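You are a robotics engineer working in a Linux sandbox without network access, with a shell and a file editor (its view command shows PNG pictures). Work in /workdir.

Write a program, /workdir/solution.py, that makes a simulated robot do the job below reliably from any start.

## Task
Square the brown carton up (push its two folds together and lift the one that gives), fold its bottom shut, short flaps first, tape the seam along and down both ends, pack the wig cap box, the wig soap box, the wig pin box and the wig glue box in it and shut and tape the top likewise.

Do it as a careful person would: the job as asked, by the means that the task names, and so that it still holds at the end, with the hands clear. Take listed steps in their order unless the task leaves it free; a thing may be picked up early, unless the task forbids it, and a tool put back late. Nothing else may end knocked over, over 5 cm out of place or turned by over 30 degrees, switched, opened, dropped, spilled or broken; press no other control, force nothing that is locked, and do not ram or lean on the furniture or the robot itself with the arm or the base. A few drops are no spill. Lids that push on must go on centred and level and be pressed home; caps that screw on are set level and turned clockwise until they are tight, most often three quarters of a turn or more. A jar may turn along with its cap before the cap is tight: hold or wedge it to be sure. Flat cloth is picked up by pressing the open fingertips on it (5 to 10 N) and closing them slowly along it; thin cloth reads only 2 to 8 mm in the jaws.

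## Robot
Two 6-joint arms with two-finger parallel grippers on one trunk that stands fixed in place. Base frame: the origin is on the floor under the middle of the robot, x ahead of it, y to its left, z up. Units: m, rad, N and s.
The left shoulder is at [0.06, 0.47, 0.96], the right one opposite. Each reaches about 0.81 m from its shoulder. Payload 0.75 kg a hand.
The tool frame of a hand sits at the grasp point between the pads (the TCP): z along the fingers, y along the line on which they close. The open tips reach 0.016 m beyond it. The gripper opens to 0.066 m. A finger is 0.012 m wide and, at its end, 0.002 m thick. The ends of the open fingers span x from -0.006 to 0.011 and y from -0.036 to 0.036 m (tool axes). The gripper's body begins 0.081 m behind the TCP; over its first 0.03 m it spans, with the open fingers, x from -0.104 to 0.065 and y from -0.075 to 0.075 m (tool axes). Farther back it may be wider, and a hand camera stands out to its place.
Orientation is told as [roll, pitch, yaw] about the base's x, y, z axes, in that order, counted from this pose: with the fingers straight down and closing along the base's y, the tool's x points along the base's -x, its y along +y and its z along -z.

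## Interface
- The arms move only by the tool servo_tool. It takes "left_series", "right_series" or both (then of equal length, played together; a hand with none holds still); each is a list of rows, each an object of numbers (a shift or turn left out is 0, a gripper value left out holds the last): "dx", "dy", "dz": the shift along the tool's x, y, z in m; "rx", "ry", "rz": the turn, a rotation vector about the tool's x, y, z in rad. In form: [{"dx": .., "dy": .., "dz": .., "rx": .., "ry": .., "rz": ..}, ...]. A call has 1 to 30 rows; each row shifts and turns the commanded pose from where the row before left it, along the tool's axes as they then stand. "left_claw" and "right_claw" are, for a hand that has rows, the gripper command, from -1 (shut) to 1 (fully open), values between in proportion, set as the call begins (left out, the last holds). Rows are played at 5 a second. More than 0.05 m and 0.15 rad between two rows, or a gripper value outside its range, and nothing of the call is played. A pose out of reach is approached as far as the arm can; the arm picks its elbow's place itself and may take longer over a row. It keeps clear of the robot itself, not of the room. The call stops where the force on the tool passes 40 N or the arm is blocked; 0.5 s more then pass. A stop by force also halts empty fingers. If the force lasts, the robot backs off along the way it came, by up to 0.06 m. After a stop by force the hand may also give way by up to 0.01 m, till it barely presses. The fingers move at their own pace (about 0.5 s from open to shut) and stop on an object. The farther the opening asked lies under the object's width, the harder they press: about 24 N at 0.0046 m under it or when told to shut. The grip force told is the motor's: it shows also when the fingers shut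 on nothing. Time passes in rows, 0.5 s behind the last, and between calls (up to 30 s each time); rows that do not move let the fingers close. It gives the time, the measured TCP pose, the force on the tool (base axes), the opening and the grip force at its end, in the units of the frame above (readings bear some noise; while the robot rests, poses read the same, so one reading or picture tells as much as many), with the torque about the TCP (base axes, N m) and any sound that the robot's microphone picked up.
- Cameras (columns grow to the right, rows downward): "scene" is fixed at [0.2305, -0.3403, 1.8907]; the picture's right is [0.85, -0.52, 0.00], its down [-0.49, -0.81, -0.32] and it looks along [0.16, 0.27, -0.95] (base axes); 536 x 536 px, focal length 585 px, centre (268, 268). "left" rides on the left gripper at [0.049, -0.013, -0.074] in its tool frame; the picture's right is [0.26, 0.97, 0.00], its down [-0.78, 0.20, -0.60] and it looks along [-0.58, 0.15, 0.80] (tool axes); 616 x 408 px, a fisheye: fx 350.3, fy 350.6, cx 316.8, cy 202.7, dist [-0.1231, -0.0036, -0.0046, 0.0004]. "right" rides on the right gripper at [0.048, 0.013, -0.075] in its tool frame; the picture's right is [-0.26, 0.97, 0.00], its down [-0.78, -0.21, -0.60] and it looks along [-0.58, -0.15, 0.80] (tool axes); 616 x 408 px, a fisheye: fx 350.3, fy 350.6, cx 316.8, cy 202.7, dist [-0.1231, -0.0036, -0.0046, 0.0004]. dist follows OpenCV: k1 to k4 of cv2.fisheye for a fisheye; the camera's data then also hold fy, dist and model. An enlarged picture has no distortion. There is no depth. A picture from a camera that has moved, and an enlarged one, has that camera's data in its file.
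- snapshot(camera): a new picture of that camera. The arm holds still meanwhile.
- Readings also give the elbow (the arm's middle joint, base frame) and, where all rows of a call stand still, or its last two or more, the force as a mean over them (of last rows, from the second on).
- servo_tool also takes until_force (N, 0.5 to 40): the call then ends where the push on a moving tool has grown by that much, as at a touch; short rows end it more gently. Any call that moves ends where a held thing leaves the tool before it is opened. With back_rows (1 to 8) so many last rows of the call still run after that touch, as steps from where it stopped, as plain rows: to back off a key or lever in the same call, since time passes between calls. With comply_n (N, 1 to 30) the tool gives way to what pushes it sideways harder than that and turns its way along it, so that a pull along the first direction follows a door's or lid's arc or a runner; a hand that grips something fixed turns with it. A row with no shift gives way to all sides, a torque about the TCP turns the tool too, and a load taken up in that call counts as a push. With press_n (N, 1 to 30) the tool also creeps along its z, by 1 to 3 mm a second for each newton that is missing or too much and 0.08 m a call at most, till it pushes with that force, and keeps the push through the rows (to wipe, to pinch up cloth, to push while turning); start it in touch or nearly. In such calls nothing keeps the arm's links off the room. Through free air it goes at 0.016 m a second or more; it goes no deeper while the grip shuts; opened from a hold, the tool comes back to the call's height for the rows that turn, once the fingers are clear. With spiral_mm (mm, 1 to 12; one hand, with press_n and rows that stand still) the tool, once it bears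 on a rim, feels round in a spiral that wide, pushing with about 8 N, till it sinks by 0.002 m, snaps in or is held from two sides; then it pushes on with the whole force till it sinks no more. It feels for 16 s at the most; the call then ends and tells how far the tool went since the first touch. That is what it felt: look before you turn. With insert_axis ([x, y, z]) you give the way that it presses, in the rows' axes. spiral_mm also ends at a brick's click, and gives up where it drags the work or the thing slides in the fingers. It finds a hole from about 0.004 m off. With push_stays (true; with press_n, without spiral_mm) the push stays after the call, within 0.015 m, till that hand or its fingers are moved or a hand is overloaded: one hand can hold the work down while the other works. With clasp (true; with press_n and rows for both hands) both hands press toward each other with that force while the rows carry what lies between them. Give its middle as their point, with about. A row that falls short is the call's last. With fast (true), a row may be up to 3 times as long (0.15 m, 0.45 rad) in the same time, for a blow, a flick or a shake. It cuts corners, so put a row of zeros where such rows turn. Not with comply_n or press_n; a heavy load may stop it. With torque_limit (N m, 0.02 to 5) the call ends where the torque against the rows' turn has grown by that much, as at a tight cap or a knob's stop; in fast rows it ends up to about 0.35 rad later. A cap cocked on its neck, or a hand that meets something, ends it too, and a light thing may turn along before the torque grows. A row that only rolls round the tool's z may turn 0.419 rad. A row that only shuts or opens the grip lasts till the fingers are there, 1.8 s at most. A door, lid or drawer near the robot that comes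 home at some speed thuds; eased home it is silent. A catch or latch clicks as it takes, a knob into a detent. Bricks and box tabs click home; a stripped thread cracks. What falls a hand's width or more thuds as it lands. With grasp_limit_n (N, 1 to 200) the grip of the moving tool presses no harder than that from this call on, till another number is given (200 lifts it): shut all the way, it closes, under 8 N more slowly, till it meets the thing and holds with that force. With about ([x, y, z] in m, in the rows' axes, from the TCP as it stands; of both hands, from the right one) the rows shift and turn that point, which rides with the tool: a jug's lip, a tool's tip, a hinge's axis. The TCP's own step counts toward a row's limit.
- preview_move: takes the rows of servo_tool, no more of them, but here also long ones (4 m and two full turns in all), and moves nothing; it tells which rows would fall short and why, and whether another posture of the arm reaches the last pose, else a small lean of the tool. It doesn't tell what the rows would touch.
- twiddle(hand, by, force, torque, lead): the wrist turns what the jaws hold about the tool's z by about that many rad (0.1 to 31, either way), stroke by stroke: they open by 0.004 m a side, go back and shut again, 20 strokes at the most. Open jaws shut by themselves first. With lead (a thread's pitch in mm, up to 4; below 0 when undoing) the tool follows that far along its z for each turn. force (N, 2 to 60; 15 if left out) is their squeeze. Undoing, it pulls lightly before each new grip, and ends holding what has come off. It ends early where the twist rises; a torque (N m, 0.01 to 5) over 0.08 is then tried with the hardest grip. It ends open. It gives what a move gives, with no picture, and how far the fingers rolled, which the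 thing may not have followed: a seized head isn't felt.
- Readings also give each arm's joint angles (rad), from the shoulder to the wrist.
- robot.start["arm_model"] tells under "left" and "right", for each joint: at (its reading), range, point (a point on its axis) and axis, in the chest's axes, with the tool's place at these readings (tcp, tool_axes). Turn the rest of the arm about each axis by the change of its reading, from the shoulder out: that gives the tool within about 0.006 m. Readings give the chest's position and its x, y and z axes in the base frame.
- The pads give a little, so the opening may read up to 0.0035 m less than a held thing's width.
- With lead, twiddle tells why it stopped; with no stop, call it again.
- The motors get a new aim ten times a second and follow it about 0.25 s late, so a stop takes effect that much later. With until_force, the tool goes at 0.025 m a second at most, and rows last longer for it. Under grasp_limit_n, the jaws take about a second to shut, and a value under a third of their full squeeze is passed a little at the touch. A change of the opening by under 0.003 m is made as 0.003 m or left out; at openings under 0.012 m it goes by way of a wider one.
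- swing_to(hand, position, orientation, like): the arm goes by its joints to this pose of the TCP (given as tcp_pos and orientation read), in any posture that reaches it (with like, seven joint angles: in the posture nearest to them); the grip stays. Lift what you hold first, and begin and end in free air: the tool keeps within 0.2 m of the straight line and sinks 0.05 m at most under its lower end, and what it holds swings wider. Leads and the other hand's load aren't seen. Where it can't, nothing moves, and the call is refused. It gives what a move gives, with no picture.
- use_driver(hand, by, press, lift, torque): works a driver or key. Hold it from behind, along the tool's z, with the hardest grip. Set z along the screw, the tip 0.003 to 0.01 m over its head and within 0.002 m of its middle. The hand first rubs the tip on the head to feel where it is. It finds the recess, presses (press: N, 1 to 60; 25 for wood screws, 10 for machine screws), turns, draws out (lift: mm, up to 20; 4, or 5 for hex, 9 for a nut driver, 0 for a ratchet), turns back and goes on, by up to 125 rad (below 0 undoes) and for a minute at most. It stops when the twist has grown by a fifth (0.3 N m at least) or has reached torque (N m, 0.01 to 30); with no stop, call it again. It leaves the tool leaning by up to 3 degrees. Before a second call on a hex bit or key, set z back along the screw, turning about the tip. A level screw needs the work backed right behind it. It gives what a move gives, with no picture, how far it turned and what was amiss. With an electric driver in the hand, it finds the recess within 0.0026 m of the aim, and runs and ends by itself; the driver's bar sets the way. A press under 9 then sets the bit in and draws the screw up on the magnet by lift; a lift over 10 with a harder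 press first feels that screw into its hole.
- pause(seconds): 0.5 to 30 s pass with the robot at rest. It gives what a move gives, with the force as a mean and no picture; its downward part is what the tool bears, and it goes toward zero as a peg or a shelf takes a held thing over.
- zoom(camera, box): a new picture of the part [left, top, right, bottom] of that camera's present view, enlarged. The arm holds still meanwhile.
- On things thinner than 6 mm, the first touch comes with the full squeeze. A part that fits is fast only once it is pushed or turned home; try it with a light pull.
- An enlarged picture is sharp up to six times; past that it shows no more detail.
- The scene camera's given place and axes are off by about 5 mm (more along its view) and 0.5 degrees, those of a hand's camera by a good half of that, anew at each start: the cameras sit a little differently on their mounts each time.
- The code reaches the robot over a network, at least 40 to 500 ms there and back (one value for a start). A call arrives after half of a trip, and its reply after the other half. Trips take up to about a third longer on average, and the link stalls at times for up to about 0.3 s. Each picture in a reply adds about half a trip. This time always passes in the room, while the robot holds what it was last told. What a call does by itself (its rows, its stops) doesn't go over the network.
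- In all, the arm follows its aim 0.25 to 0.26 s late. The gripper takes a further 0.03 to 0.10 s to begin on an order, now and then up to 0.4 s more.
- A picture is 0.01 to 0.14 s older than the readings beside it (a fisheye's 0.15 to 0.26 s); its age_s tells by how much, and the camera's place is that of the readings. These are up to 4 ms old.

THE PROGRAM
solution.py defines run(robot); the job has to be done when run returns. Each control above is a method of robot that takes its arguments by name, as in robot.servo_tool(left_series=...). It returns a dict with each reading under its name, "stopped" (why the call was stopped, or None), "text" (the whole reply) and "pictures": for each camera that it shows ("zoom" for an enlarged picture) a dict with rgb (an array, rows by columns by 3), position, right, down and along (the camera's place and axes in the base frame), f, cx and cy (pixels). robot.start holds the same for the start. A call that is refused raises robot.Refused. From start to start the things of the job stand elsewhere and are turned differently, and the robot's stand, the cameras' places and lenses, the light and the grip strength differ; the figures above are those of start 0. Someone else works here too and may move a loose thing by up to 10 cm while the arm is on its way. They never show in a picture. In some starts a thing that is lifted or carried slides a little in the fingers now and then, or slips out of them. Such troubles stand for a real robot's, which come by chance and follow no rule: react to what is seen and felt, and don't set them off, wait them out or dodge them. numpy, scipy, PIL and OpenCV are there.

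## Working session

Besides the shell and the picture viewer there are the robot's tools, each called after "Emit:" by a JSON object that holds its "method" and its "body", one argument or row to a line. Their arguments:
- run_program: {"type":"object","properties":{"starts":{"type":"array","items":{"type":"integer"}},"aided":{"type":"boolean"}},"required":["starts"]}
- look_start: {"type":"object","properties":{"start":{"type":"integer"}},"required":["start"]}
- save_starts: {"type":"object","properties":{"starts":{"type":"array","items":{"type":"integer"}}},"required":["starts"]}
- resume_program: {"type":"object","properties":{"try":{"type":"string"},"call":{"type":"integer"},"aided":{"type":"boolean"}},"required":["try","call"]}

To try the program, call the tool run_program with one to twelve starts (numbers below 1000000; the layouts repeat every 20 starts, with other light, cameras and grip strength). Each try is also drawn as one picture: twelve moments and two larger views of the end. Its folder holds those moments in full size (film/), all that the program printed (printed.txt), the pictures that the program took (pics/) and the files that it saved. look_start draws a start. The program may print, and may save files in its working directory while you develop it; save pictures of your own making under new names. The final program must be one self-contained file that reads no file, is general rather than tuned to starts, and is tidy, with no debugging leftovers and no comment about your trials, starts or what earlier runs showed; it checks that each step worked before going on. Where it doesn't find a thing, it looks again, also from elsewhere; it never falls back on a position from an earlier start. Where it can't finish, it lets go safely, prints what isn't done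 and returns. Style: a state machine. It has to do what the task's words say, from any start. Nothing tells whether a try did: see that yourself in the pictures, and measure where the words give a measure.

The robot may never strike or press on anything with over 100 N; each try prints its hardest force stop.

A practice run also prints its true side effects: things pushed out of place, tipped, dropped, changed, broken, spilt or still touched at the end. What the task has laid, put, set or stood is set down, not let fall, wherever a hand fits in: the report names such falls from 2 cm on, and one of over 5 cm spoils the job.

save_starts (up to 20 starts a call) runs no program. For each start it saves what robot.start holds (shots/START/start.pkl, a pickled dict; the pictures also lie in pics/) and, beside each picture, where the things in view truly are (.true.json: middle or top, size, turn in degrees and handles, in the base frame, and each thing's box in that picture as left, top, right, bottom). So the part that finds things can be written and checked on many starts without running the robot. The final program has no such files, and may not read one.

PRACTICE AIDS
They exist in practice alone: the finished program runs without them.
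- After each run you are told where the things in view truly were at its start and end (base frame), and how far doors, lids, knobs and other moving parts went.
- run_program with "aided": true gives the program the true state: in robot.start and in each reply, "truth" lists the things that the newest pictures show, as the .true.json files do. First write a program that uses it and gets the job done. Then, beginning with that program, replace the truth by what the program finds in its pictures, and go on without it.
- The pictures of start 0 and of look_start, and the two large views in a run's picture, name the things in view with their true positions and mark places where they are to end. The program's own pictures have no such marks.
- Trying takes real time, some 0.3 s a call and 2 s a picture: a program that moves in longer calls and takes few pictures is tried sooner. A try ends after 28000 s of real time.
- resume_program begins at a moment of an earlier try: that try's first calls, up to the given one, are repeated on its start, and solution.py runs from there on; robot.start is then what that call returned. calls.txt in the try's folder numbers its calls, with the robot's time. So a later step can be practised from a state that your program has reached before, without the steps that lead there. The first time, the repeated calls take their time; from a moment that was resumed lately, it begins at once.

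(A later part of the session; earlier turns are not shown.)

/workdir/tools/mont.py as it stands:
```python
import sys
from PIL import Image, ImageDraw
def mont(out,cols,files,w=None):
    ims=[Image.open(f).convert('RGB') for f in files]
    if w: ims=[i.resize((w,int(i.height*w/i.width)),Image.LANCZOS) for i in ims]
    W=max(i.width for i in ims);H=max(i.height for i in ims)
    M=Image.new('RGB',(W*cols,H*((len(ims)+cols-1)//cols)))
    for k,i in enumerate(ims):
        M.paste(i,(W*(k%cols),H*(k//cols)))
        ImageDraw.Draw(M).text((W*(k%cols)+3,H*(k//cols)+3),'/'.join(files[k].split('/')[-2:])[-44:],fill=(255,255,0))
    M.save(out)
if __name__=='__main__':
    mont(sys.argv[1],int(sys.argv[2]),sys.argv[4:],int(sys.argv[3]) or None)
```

View /tmp/m.png

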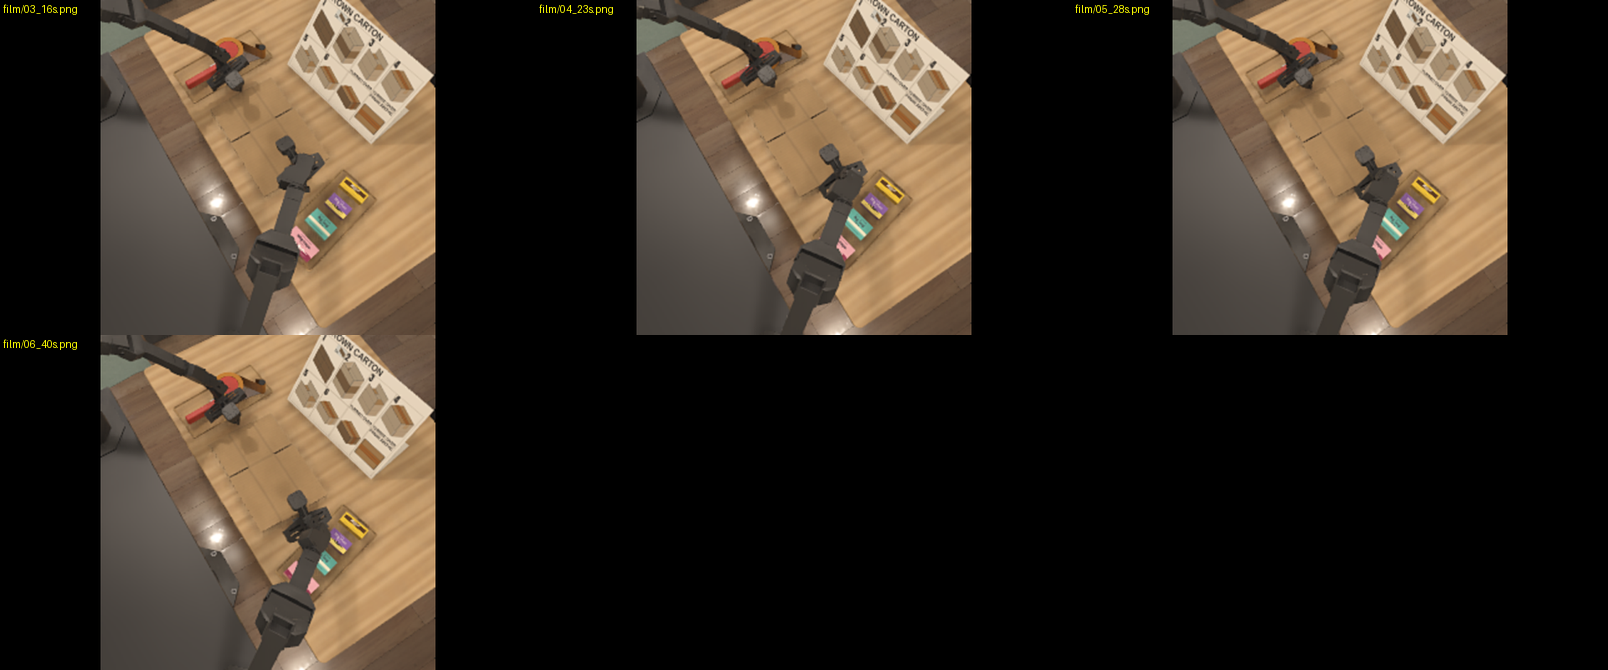

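```bash
cd /workdir; ls; ls src exp tools
```

```text
exp
pics
runs
shots
solution.py
src
start0
tools
exp:
dev.py
e1.py
e2.py
e3.py
e4.py
e5.py
g1.py
g2.py
g3.py
g4.py
h1.py
ident.py

src:
a_base.py
b_arms.py
c_carton.py

tools:
hist.py
last.sh
mk.py
mont.py
rect.py
```

```bash
cd /workdir; cat src/a_base.py src/b_arms.py src/c_carton.py
```

```text
import numpy as np
import cv2
from scipy.optimize import least_squares
from scipy.spatial.transform import Rotation

X, Y, Z = np.eye(3)
HANDS = ("left", "right")
SIDE = {"left": 1.0, "right": -1.0}
DOWN = np.diag([-1.0, 1.0, -1.0])
rad = np.radians


# ---------------------------------------------------------------- geometry

def unit(v):
    v = np.asarray(v, float)
    return v / (np.linalg.norm(v, axis=-1, keepdims=True) + 1e-12)


def rot(axis, angle=1.0):
    return cv2.Rodrigues(np.asarray(axis, float) * angle)[0]


def rotvec(R):
    return Rotation.from_matrix(R).as_rotvec()


def pose(p=(0, 0, 0), R=None):
    T = np.eye(4)
    T[:3, 3] = p
    if R is not None:
        T[:3, :3] = R
    return T


def inv(T):
    return pose(-T[:3, :3].T @ T[:3, 3], T[:3, :3].T)


def apply(T, points):
    return np.asarray(points, float) @ T[:3, :3].T + T[:3, 3]


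def shifted(T, d):
    return pose(T[:3, 3] + d, T[:3, :3])


def aim(along, closing):
    """Tool axes with the fingers along one direction, closing as nearly as can be along another."""
    z = unit(along)
    y = unit(closing - z * (z @ closing))
    return np.column_stack([np.cross(y, z), y, z])


def blend(A, B, t):
    turn = rotvec(A[:3, :3].T @ B[:3, :3])
    return pose(A[:3, 3] * (1 - t) + B[:3, 3] * t, A[:3, :3] @ rot(turn, t))


def gap(A, B):
    return np.linalg.norm(A[:3, 3] - B[:3, 3]), np.linalg.norm(rotvec(A[:3, :3].T @ B[:3, :3]))


def wrap(a, period=2 * np.pi):
    return (a + period / 2) % period - period / 2


# ---------------------------------------------------------------- arm kinematics

UPPER, ELBOW_SET, FOREARM, HAND = 0.3, 0.06, 0.3, 0.2
Q_LOW = np.array([-3.05, -1.81, 0.04, -3.05, -1.83, -3.05])
Q_HIGH = np.array([3.05, 1.22, 3.10, 3.05, 2.19, 3.05])
STRETCHED = 0.5


def shoulder(hand):
    return np.array([0.06, 0.47 * SIDE[hand], 0.96])


def forward(hand, q):
    """Tool pose for six joint angles, all counted as on the right arm."""
    base = rot(Z, q[0])
    fore = base @ rot(Y, q[1] + q[2])
    R = fore @ rot(Z, q[3]) @ rot(Y, q[4]) @ rot(Z, q[5])
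    elbow = shoulder(hand) + base @ rot(Y, q[1]) @ [ELBOW_SET, 0, UPPER]
    return pose(elbow + FOREARM * fore[:, 2] + HAND * R[:, 2], R)


def inverse(hand, T, near):
    """Joint angles for a tool pose, in the wrist posture nearest to the given angles."""
    w = T[:3, 3] - HAND * T[:3, 2] - shoulder(hand)
    upper, bend = np.hypot(UPPER, ELBOW_SET), np.arctan2(ELBOW_SET, UPPER)
    elbow = np.arccos(np.clip((w @ w - upper ** 2 - FOREARM ** 2) / (2 * upper * FOREARM), -1, 1))
    lean = np.arctan2(np.hypot(w[0], w[1]), w[2])
    lean -= np.arctan2(FOREARM * np.sin(elbow), upper + FOREARM * np.cos(elbow))
    arm = [np.arctan2(w[1], w[0]), lean - bend, elbow + bend]
    M = (rot(Z, arm[0]) @ rot(Y, arm[1] + arm[2])).T @ T[:3, :3]
    options = []
    for s in (1, -1):
        wrist = [np.arctan2(s * M[1, 2], s * M[0, 2]), s * np.arccos(np.clip(M[2, 2], -1, 1)),
                 np.arctan2(s * M[2, 1], -s * M[2, 0])]
        q = np.array(arm + wrist)
        options.append(near + wrap(q - near))
    return min(options, key=lambda q: np.abs(q - near).sum())


def room(q):
    """How far a posture keeps from the ends of the joints and from a stretched elbow."""
    return min((q - Q_LOW).min(), (Q_HIGH - q).min(), q[2] - STRETCHED)


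def read_pose(reply, hand):
    R = Rotation.from_euler("xyz", reply[hand + "_orientation"]).as_matrix() @ DOWN
    return pose(reply[hand + "_tcp_pos"], R)


def read_joints(reply, hand):
    s = -SIDE[hand]
    return np.array(reply[hand + "_joint angles"])[[0, 1, 3, 4, 5, 6]] * [s, 1, 1, s, 1, s]


def rows_for(start, path):
    rows = []
    for T in path:
        step = inv(start) @ T
        values = np.r_[step[:3, 3], rotvec(step[:3, :3])]
        rows.append(dict(zip(("dx", "dy", "dz", "rx", "ry", "rz"), map(float, values))))
        start = T
    return rows


# ---------------------------------------------------------------- motion

STIFFNESS = np.array([140.0, 110.0, 380.0, 60.0, 120.0, 20.0])
JAW = 0.066
TIP = 0.016
TABLE = 0.74


class Trouble(Exception):
    """A step did not work out."""


def yielding(hand, q, T):
    """How far each joint sags under the arm's weight, and how far its friction holds it back."""
    base, top = rot(Z, q[0]), shoulder(hand)
    out = base[:, 0]
    elbow = top + base @ rot(Y, q[1]) @ [ELBOW_SET, 0, UPPER]
    wrist, palm = T[:3, 3] - HAND * T[:3, 2], T[:3, 3] - 0.1 * T[:3, 2]
    fore = base @ rot(Y, q[1] + q[2])
    droop = np.cross(T[:3, 2], -Z)
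    at_shoulder = ((palm - top) + 0.8 * (wrist - top) + 0.9 * (elbow - top)) @ out
    at_elbow = ((palm - elbow) + 0.6 * (wrist - elbow)) @ out
    sag = [0, 1 + 22.5 * at_shoulder, 14 * at_elbow, 6.5 * droop @ fore[:, 2], 4 * droop @ (fore @ rot(Z, q[3]))[:, 1], 0]
    friction = [3, 6.4 + 14.5 * abs(at_shoulder), 4.6 + 7 * abs(at_elbow), 4.5, 4, 3]
    return np.array(sag) / 1000, np.array(friction) / 1000


def torques(hand, q, T, force):
    """The joint torques with which the tool exerts a force."""
    base, top, tip = rot(Z, q[0]), shoulder(hand), T[:3, 3]
    elbow = top + base @ rot(Y, q[1]) @ [ELBOW_SET, 0, UPPER]
    wrist, fore = tip - HAND * T[:3, 2], base @ rot(Y, q[1] + q[2])
    axes = [Z, base[:, 1], base[:, 1], fore[:, 2], (fore @ rot(Z, q[3]))[:, 1], T[:3, 2]]
    return np.array([a @ np.cross(tip - p, force) for a, p in zip(axes, [top, top, elbow, wrist, wrist, wrist])])


class Arm:
    """What was commanded of one arm, and where it was read to be."""

    def __init__(self, hand):
        self.hand = hand
        self.lead = np.zeros(6)
        self.trim = np.zeros(6)
        self.push = np.zeros(3)
        self.sent = self.goal = self.q = None

    def read(self, reply):
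        self.at = read_pose(reply, self.hand)
        self.joints = inverse(self.hand, self.at, read_joints(reply, self.hand))
        self.width = reply[self.hand + "_grip_width"]
        self.force = np.array(reply[self.hand + "_contact_force"])

    def command_for(self, T):
        """The pose to ask for so that the arm, held back by its friction, comes to T."""
        q = inverse(self.hand, T, self.q)
        sag, self.friction = yielding(self.hand, q, T)
        self.lead = np.clip(self.lead + 5.0 * (q - self.q), -self.friction, self.friction)
        self.trim *= np.exp(-np.abs(q - self.q).max() / 0.3)
        self.q, self.goal = q, T
        give = torques(self.hand, q, T, self.push) / STIFFNESS
        return forward(self.hand, q - sag + give + self.lead + self.trim)

    def restart(self, sent):
        """Go on from where the arm is, given what it was last commanded."""
        self.sent, self.goal, self.q = sent, self.at, self.joints
        self.lead, self.trim, self.push = np.zeros(6), np.zeros(6), np.zeros(3)

    def miss(self):
        return self.at[:3, 3] - self.goal[:3, 3]


class Body:
    """Both arms, moved along paths that are given in the base frame."""

    def __init__(self, robot):
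        self.robot = robot
        self.arms = {hand: Arm(hand) for hand in HANDS}
        self.take(robot.start)

    def __getitem__(self, hand):
        return self.arms[hand]

    def take(self, reply):
        self.reply = reply
        for arm in self.arms.values():
            arm.read(reply)
        return reply

    def swing(self, hand, T, like=None):
        """Go by the joints to a pose; afterwards the commanded pose is known exactly."""
        arm = self[hand]
        q = inverse(hand, T, arm.joints if like is None else like)
        s = -SIDE[hand]
        angles = Rotation.from_matrix(T[:3, :3] @ DOWN).as_euler("xyz")
        self.take(self.robot.swing_to(hand=hand, position=T[:3, 3].tolist(), orientation=angles.tolist(),
                                      like=np.insert(q * [s, 1, 1, s, 1, s], 2, 0.0).tolist()))
        arm.restart(T)

    def play(self, commands, claws, **options):
        count = max(len(c) for c in commands.values())
        for first in range(0, count, 30):
            call = dict(options)
            for hand, path in commands.items():
                arm, part = self[hand], path[first:first + 30]
                call[hand + "_series"] = rows_for(arm.sent, part)
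                arm.sent = part[-1]
                if hand in claws:
                    call[hand + "_claw"] = float(np.clip(2 * claws[hand] / JAW - 1, -1, 1))
            if self.take(self.robot.servo_tool(**call))["stopped"]:
                for hand in commands:
                    arm = self[hand]
                    arm.restart(forward(hand, arm.joints - yielding(hand, arm.joints, arm.at)[0]))
                raise Trouble("the move was stopped: %s" % self.reply["stopped"])

    def move(self, speed=0.12, claws=None, push=None, rows=1, **paths):
        """Run hands through equally many poses, in step with each other.

        push gives the forces that hands are to exert at the end; they grow evenly on the way.
        """
        paths = {h: [self[h].goal] + (p if isinstance(p, list) else [p]) for h, p in paths.items()}
        legs = len(next(iter(paths.values()))) - 1
        cost = [max(max(d / (0.2 * speed), a / min(0.1, speed)) for d, a in (gap(p[i], p[i + 1]) for p in paths.values()))
                for i in range(legs)]
        marks = np.r_[0, np.cumsum(np.array(cost) + 1e-6)]
        count = max(int(np.ceil(marks[-1])), rows)
        shares = np.linspace(0, 1, count + 1)[1:]
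        places = np.interp(shares * marks[-1], marks, np.arange(legs + 1))
        steps = np.minimum(places.astype(int), legs - 1)
        tracks = {h: [blend(p[i], p[i + 1], at - i) for i, at in zip(steps, places)] for h, p in paths.items()}
        for hand, track in tracks.items():
            q = self[hand].q
            for T in track:
                q, before = inverse(hand, T, q), q
                if room(q) < 0 or np.abs(q - before).max() > 0.45:
                    raise Trouble("the %s arm can't go through %s %s" % (hand, T[:3, 3].round(2), q.round(2)))
        commands = {}
        for hand, track in tracks.items():
            arm = self[hand]
            before = arm.push
            after = np.asarray((push or {}).get(hand, before), float)
            commands[hand] = []
            for share, T in zip(shares, track):
                arm.push = before + (after - before) * share
                commands[hand].append(arm.command_for(T))
        self.play(commands, claws or {})

    def settle(self, *hands, within=0.0015, tries=3):
        """Work off what the free hands still lack of their goals."""
        for _ in range(tries):
            commands = {}
            for hand in hands:
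                arm = self[hand]
                if np.linalg.norm(arm.miss()) > within:
                    lack = arm.q - arm.joints
                    turned = (lack * arm.lead < 0) & (np.abs(lack) > 0.002)
                    arm.trim += np.clip(lack, -0.03, 0.03) * np.where(turned, 0.5, 1.0)
                    arm.lead = np.where(turned, np.sign(lack) * arm.friction * 0.8, arm.lead)
                    commands[hand] = [arm.command_for(arm.goal)] * 2
            if not commands:
                return
            self.play(commands, {})

    def grip(self, rows=4, limit=None, **widths):
        options = {} if limit is None else {"grasp_limit_n": limit}
        self.play({hand: [self[hand].sent] * rows for hand in widths}, widths, **options)

    def touch(self, hand, way, most, first=0.004, step=0.004, lag=0.0035):
        """Creep on until the hand stays behind its goal; returns the pose at which it bears."""
        arm = self[hand]
        start, slack, gone = arm.goal, arm.miss() @ way, first
        while gone < most + step:
            self.move(0.03, **{hand: shifted(start, way * gone)})
            if arm.miss() @ way < min(slack, 0.0) - lag:
                reached = (arm.at[:3, 3] - start[:3, 3]) @ way
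                return shifted(start, way * reached)
            gone += step
        return None


# ---------------------------------------------------------------- the carton

LENGTH, WIDTH, HEIGHT, FLAP, CARD = 0.22, 0.15, 0.101, 0.076, 0.0035
WALLS = ("front", "left", "back", "right")
ENDS = {"bottom": -1.0, "top": 1.0}
FLAPS = [(wall, end) for end in ENDS for wall in WALLS]


class Carton:
    """Pose and shape. Its x runs along the seams, its y from front to back wall, its z from bottom to top."""

    def __init__(self, T, corner=np.pi / 2, flaps=None):
        self.T, self.corner = T, corner
        self.flaps = np.zeros(8) if flaps is None else np.array(flaps, float)

    def panels(self):
        """By name: a frame at the middle (x along the hinge, z out of the carton) and the half sizes."""
        slant = np.array([-np.cos(self.corner), np.sin(self.corner), 0])
        found = {}
        for wall, along, middle, size, half in (("front", X, -slant * WIDTH / 2, LENGTH, HEIGHT / 2),
                                                ("left", slant, X * LENGTH / 2, WIDTH, HEIGHT / 2 - CARD),
                                                ("back", -X, slant * WIDTH / 2, LENGTH, HEIGHT / 2),
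                                                ("right", -slant, -X * LENGTH / 2, WIDTH, HEIGHT / 2 - CARD)):
            out = np.cross(along, Z)
            middle = middle + out * CARD / 2
            found[wall] = self.T @ pose(middle, np.column_stack([along, Z, out])), np.array([size / 2, half, CARD / 2])
            for end, s in ENDS.items():
                angle = self.flaps[FLAPS.index((wall, end))]
                reach = s * Z * np.cos(angle) - out * np.sin(angle)
                axes = np.column_stack([s * along, reach, np.cross(s * along, reach)])
                found[wall, end] = (self.T @ pose(middle + s * half * Z + reach * FLAP / 2, axes),
                                    np.array([size / 2 - 0.001, FLAP / 2, CARD / 2]))
        return found
```

```bash
cd /workdir; cat exp/dev.py exp/e4.py exp/e5.py; cat tools/mk.py tools/last.sh
```

```text
# ---- DEV
import pickle, time, base64, zlib
np.set_printoptions(precision=4, suppress=True, linewidth=200)
LOG = open('log.txt', 'w')
BODY = []
def log(*a):
    print(*a, file=LOG); LOG.flush()
KNOWN = ('time', 'tcp_pos', 'orientation', 'contact_force', 'mean force', 'wrist_torque', 'grip_width', 'grip_force', 'joint angles', '_elbow', "z of", 'chest position', 'chest axes', 'taken', 'stops so far')
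class Spy:
    def __init__(self, robot, n=0):
        self.r = robot; self.start = robot.start; self.n = n; self.Refused = robot.Refused
        self.truth = {}; self.hist = []; self.t = 0; self.see(robot.start); self.shots = []
    def see(self, r):
        self.t = r.get('time', self.t)
        self.fresh = {t['name'].replace('brown carton ', ''): t for t in r.get('truth', [])}
        self.truth.update(self.fresh)
    def __getattr__(self, k):
        f = getattr(self.r, k)
        def g(**kw):
            r = f(**kw); self.n += 1; self.see(r)
            extra = [l for l in r['text'].split('\n') if not l.split(':')[0].endswith(KNOWN) and 'of its own' not in l]
            if extra: log('  .. call', self.n, k, extra)
            arms = {h: dict(BODY[0][h].__dict__) for h in HANDS} if BODY else None
            with open('hist.pkl', 'ab') as o: pickle.dump((self.n, k, {a: b for a, b in r.items() if a not in ('pictures',)}, arms), o)
            return r
        return g
def flaps(robot):
    return ' '.join('%s=%.4g' % (''.join(w[0] for w in k.split()), v['now']) for k, v in sorted(robot.fresh.items()) if 'now' in v and not (k in ('back wall', 'right wall') and 'left wall' in robot.fresh) and (abs(v['now']) > 0.6))
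def thing(robot, k):
    t = robot.truth.get(k)
    return None if t is None else '%s%s y%s t%s' % ('' if k in robot.fresh else 'OLD', t.get('centre', t.get('top')), t.get('yaw'), t.get('tilt'))
def status(b, tag=''):
    r = b.robot
    I = lambda v: ','.join('%d' % round(x) for x in v)
    log('[%d t%.0f] %s' % (r.n, r.t, tag), ' '.join('%s %s m %s F %s w%.0f' % (h[0].upper(), I(b[h].at[:3, 3] * 1000), I(b[h].miss() * 1000), I(b[h].force), b[h].width * 1000) for h in HANDS if b[h].goal is not None), '|', flaps(r), thing(r, 'brown carton') or '')
def shot(b, name, at=None, size=0.25, cam='scene'):
    from PIL import Image, ImageDraw
    r = b.robot
    if at is None:
        p = r.snapshot(camera=cam)['pictures'][cam]
    else:
        c = SCENE; d = np.array(at) - c['position']; z = d @ c['along']
        u, v = c['cx'] + c['f'] * (d @ c['right']) / z, c['cy'] + c['f'] * (d @ c['down']) / z; h = min(size * c['f'] / z, 267)
        u, v = np.clip(u, h, 536 - h), np.clip(v, h, 536 - h)
        p = r.zoom(camera='scene', box=[int(u - h), int(v - h), int(u + h), int(v + h)])['pictures']['zoom']
    Image.fromarray(p['rgb']).save('s%03d_%s.png' % (r.n, name))
    return p
def checkpoint(b, name, extra=None):
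    pickle.dump(dict(n=b.robot.n, arms={h: b[h].__dict__ for h in HANDS}, scene={k: v for k, v in SCENE.items() if k != 'rgb'}, extra=extra, truth=b.robot.truth), open('ck_%s.pkl' % name, 'wb'))
    log('== checkpoint', name, b.robot.n)
def begin(robot):
    global SCENE
    if CK is None:
        b = Body(Spy(robot)); SCENE = robot.start['pictures']['scene']; BODY.append(b); return b, None
    ck = pickle.loads(zlib.decompress(base64.b64decode(CK)))
    b = Body.__new__(Body); b.robot = Spy(robot, ck['n']); b.arms = {h: Arm(h) for h in HANDS}
    for h in HANDS: b[h].__dict__.update(ck['arms'][h])
    SCENE = ck['scene']; b.robot.truth = {**ck['truth'], **b.robot.truth}
    BODY.append(b)
    return b, ck['extra']
def gun_truth(robot, hint=None):
    t = robot.truth['red tape gun']; c = np.array(t['centre']); d = np.array(t['handles'][0]) - c
    if hint is None: return pose(c, rot(Z, rad(t['yaw'])))
    def f(v):
        R = rot(v) @ hint
        return np.r_[(R @ [-0.0935, -0.0175, 0] - d) / 0.001, (np.degrees(np.arccos(np.clip(R[2, 2], -1, 1))) - t['tilt']) / 0.5, (R[:, 1] - hint[:, 1]) * 3]
    return pose(c, rot(least_squares(f, np.zeros(3)).x) @ hint)
def gstat(b, tag, hand='left', quiet=False):
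    t = b.robot.truth['red tape gun']; A = b[hand].at; d = unit(np.array(t['centre']) - t['handles'][0]); y = A[:3, 1]
    x = unit(d - y * (d @ y)); G = gun_truth(b.robot, np.column_stack([x, y, np.cross(x, y)])); T = inv(A) @ G
    gx, gy = T[:3, 0], T[:3, 1]
    if not quiet: status(b, tag)
    log('     gun%s tcp-in-gun %s pivot %.0f play %.1f twist %.1f roller %s foot %.3f grip %.0f' % ('' if 'red tape gun' in b.robot.fresh else ' OLD', (inv(T)[:3, 3] * 1000).round(), np.degrees(np.arctan2(gx[2], -gx[0])), np.degrees(np.arcsin(gx[1])), np.degrees(np.arcsin(T[1, 2])), (apply(G, [0.1415, -0.0505, 0.003]) * 1000).round(), t['foot_top_z'][0], b.reply[hand + '_grip_force']))
    return G
HOLD = pose([-0.106, -0.0175, -0.006], np.column_stack([-Z, Y, X]))
ROLLER = np.array([0.1415, -0.0505, 0.003])
def gun_at(p, beta, t, n=Z):
    c, s = np.cos(rad(beta)), np.sin(rad(beta)); x, y = -(c * t + s * n), c * n - s * t
    R = np.column_stack([x, y, np.cross(x, y)])
    return pose(p - R @ ROLLER, R) @ HOLD
def tip_pose(tip, R, offset=(0, 0, TIP)):
    return pose(np.asarray(tip) - R @ offset, R)
LIKE = np.array([0, 0, 1.5, 0, 1.5, 0])
LAST = [None]
def carton_truth(robot, guess=None):
    F = robot.fresh; flaps = np.zeros(8); corner = None
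    for i, (w, e) in enumerate(FLAPS):
        t = robot.truth.get('%s %s flap' % (w, e))
        if t: flaps[i] = rad(t['now'])
    for src in (robot.truth, F):
        for k in ('back wall', 'right wall', 'left wall'):
            if k in src: corner = rad(180 - src[k]['now'] if k == 'back wall' else src[k]['now'])
    guess = guess if guess is not None else LAST[0].T if LAST[0] is not None else pose([0.45, 0.1, 0.75], np.column_stack([Y, Z, X]))
    def make(v): return Carton(pose(guess[:3, 3] + v[:3], rot(v[3:]) @ guess[:3, :3]), corner, flaps)
    def f(v):
        c = make(v); r = [v * 1e-4]
        for k, (T, half) in c.panels().items():
            name = 'brown carton' if k == 'front' else k + ' wall' if isinstance(k, str) else '%s %s flap' % k
            if name in F:
                r.append(T[:3, 3] - F[name]['centre'])
                if 'pivot' in F[name] and not isinstance(k, str): r.append(T[:3, 3] - T[:3, 1] * FLAP / 2 - F[name]['pivot'])
        return np.concatenate(r)
    s = least_squares(f, np.zeros(6)); c = make(s.x); c.err = np.abs(s.fun).max(); LAST[0] = c
    return c
def cstat(b, tag='', quiet=False):
    c = carton_truth(b.robot); I = lambda v: ','.join('%d' % round(x) for x in v); R = c.T[:3, :3]
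    if not quiet:
        r = b.robot; log('[%d t%.0f] %s' % (r.n, r.t, tag), ' '.join('%s %s m %s F %s w%.0f' % (h[0].upper(), I(b[h].at[:3, 3] * 1000), I(b[h].miss() * 1000), I(b[h].force), b[h].width * 1000) for h in HANDS if b[h].goal is not None))
    log('     carton %s ex az%.0f el%.0f ez %s corner %.1f bottom %s top %s (err %.0f n%d)' % (I(c.T[:3, 3] * 1000), np.degrees(np.arctan2(R[1, 0], R[0, 0])), np.degrees(np.arcsin(R[2, 0])), I(R[:, 2] * 100), np.degrees(c.corner), I(np.degrees(c.flaps[:4])), I(np.degrees(c.flaps[4:])), c.err * 1000, sum('flap' in k or 'wall' in k for k in b.robot.fresh)))
    return c
def run(robot):
    b, _ = begin(robot); robot = b.robot
    c = np.array(robot.truth['back wall']['centre']) + [0, 0.15, 0]; c[2] = TABLE
    cstat(b)
    L = lambda dy, z, e: tip_pose(c + [0, 0.11 + dy, z], aim([0, -np.cos(rad(e)), -np.sin(rad(e))], X), (0.006, 0, TIP))
    Rr = lambda dy, z, e: tip_pose(c + [0, -0.26 + dy, z], aim([0, np.cos(rad(e)), -np.sin(rad(e))], -X), (0.006, 0, TIP))
    eL, eR, h = 63, 60, 0.002
    b.swing('left', L(0.03, 0.15, 70), LIKE)
    b.swing('right', Rr(-0.02, 0.15, 60), LIKE)
    b.move(left=[L(0.025, 0.03, eL), L(0.022, 0.009, eL)], right=[Rr(-0.025, 0.03, eR), Rr(-0.022, 0.009, eR)], claws=dict(left=0.045, right=0.045))
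    zl = b.touch('left', -Z, 0.03, 0.008)[2, 3] - L(0, 0, eL)[2, 3]
    zr = b.touch('right', -Z, 0.03, 0.008)[2, 3] - Rr(0, 0, eR)[2, 3]
    b.move(0.03, left=L(0.022, zl + 0.0005, eL), right=Rr(-0.022, zr + h, eR))
    b.move(0.03, left=L(0.003, zl, eL), right=Rr(-0.003, zr + h, eR)); robot.snapshot(camera='scene'); cstat(b, 'contact')
    yl, yr = 0.003 + b['left'].miss()[1], -0.003 + b['right'].miss()[1]
    log(zl, zr, yl, yr)
    for hnd in HANDS: b[hnd].goal = shifted(b[hnd].goal, Y * b[hnd].miss()[1]); b[hnd].q = inverse(hnd, b[hnd].goal, b[hnd].q); b[hnd].lead[:] = 0
    b.move(rows=4, left=b['left'].goal, right=b['right'].goal, push=dict(left=-22 * Y, right=22 * Y))
    for a, F, el, er, below, up in ((9, 22, 63, 60, 0.005, 0), (20, 16, 63, 58, 0.006, 0), (30, 12, 62, 54, 0.009, 0), (45, 9, 58, 48, 0.014, 0.002), (60, 7, 50, 42, 0.018, 0.008), (75, 6, 42, 38, 0.02, 0.014), (90, 6, 35, 35, 0.02, 0.018)):
        t = rad(a); d = 0.15 * (1 - np.cos(t)); u = unit([0, 0.37 - d, -0.15 * np.sin(t)]); s = min(0.8 * d, 0.075)
        b.move(0.03, left=L(yl * (1 - a / 90) + 0.0035 * a / 90 - s - up / np.tan(t), zl + up, el), right=Rr(yr * (1 - a / 90) - 0.0035 * a / 90 + d - s + (below - 0.005) * np.cos(t), zr + h + 0.15 * np.sin(t) - below, er), push=dict(left=-F * Y, right=F * u)); cstat(b, 'a %d' % a)
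    shot(b, 's', c - 0.07 * Y, 0.25); robot.snapshot(camera='scene')
    checkpoint(b, 'a90', (c, zl, zr))
    l0, r0 = b['left'].goal, b['right'].goal
    over = lambda a: shifted(l0, rot(X, rad(a)) @ [0, 0.22, 0] - [0, 0.22, 0])
    for a in (10, 20, 30, 35, 20, 10, 0):
        b.move(0.04, left=over(a), right=r0, push=dict(left=-7 * Y, right=7 * Y)); cstat(b, 'over %d' % a)
        if a == 35: shot(b, 's', c - 0.07 * Y, 0.25); robot.snapshot(camera='scene')
    b.move(0.05, left=shifted(l0, 0.02 * Y + 0.02 * Z), right=shifted(r0, -0.06 * Y), push=dict(left=0 * Y, right=0 * Y)); cstat(b, 'released')
    b.move(left=shifted(l0, 0.06 * Y + 0.15 * Z), right=shifted(r0, -0.08 * Y + 0.05 * Z))
    shot(b, 's', c - 0.07 * Y, 0.25); robot.snapshot(camera='scene')
    robot.pause(seconds=5); cstat(b)
    checkpoint(b, 'square', (c, zl, zr))
def run(robot):
    b, _ = begin(robot); robot = b.robot
    k = cstat(b, quiet=True)
    def hand(side, p, e, t):
        along = -side * t * np.cos(rad(e)) - Z * np.sin(rad(e))
        return tip_pose(p, rot(t, rad(-15 if side > 0 else 0)) @ aim(along, side * np.cross(t, Z)))
    c = k.T[:3, 3].copy(); c[2] = TABLE; t = Y
    b.swing('left', hand(1, c + 0.21 * t + 0.15 * Z, 70, t), LIKE)
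    b.swing('right', hand(-1, c - 0.2 * t + 0.15 * Z, 70, t), LIKE)
    robot.snapshot(camera='scene')
    home = c.copy()
    for eL, eR, h, F in ((71, 85, 0.002, 20), (71, 72, 0.005, 20), (71, 60, 0.0035, 20), (66, 85, 0.002, 20), (77, 85, 0.002, 20), (71, 85, 0.002, 14), (71, 60, 0.0035, 14)):
        k = carton_truth(robot); c = k.T[:3, 3].copy(); c[2] = TABLE; t = unit(k.T[:3, 0] * [1, 1, 0])
        if np.linalg.norm(c - home) > 0.02: return
        L = lambda dy, z: hand(1, c + (0.185 + dy) * t + z * Z, eL, t)
        Rr = lambda dy, z: hand(-1, c + (-0.185 + dy) * t + z * Z, eR, t)
        b.move(left=[L(0.02, 0.03), L(0.015, 0.012)], right=[Rr(-0.02, 0.03), Rr(-0.018, 0.012)], claws=dict(left=0, right=0), push=dict(left=0 * Z, right=0 * Z))
        zl = b.touch('left', -Z, 0.03, 0.008)[2, 3] - L(0, 0)[2, 3]
        zr = b.touch('right', -Z, 0.03, 0.008)[2, 3] - Rr(0, 0)[2, 3]
        b.move(0.03, left=L(0.015, zl), right=Rr(-0.018, zr + h))
        b.move(0.03, left=L(-0.004, zl), right=Rr(0.004, zr + h))
        yl, yr = -0.004 + b['left'].miss() @ t, 0.004 + b['right'].miss() @ t
        log('eL %d eR %d h %g F %d: zl %.1f zr %.1f yl %.1f yr %.1f' % (eL, eR, h, F, zl * 1e3, zr * 1e3, yl * 1e3, yr * 1e3))
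        for hnd in HANDS: b[hnd].goal = shifted(b[hnd].goal, t * (b[hnd].miss() @ t)); b[hnd].q = inverse(hnd, b[hnd].goal, b[hnd].q); b[hnd].lead[:] = 0
        try:
            b.move(rows=4, left=b['left'].goal, right=b['right'].goal, push=dict(left=-F * t - 2 * Z, right=F * t)); cstat(b, 'pressed')
            b.move(0.02, left=b['left'].goal, right=Rr(yr + 0.001, zr + h + 0.025)); cstat(b, 'lifted')
            b.move(0.03, left=b['left'].goal, right=Rr(yr, zr + h + 0.005), push=dict(left=-5 * t, right=5 * t))
        except Trouble as e: log(e)
        b.move(0.05, left=L(0.02, 0.02), right=Rr(-0.02, 0.02), push=dict(left=0 * Z, right=0 * Z))
# usage: mk.py EXPFILE [RUN CKNAME]
import sys,glob,base64,zlib,pickle
src=''.join(open(f).read() for f in sorted(glob.glob('src/[a-y]_*.py')))
ck='None'
if len(sys.argv)>2:
    run=glob.glob('runs/%s*'%sys.argv[2])[0]
    raw=open('%s/ck_%s.pkl'%(run,sys.argv[3]),'rb').read()
    ck=repr(base64.b64encode(zlib.compress(raw)).decode())
    print('resume',run,'call',pickle.loads(raw)['n'])
out=src+open('exp/dev.py').read()+'CK = %s\n'%ck+open(sys.argv[1]).read()
compile(out,'solution.py','exec')
open('solution.py','w').write(out)
#!/bin/bash
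# print log of the last run and build a montage of its dev shots
d=$(ls -d runs/* | tail -1); [ -n "$1" ] && d=$(ls -d runs/$1* | tail -1)
echo $d; cut -c1-260 $d/log.txt | tail -${N:-70}
python3 -c "from PIL import Image; Image.new(\"RGB\",(8,8)).save(\"/tmp/m.png\")"
fs=$(ls $d/s[0-9]*.png 2>/dev/null); [ -n "$fs" ] && python3 tools/mont.py /tmp/m.png ${C:-4} ${W:-420} $fs
```

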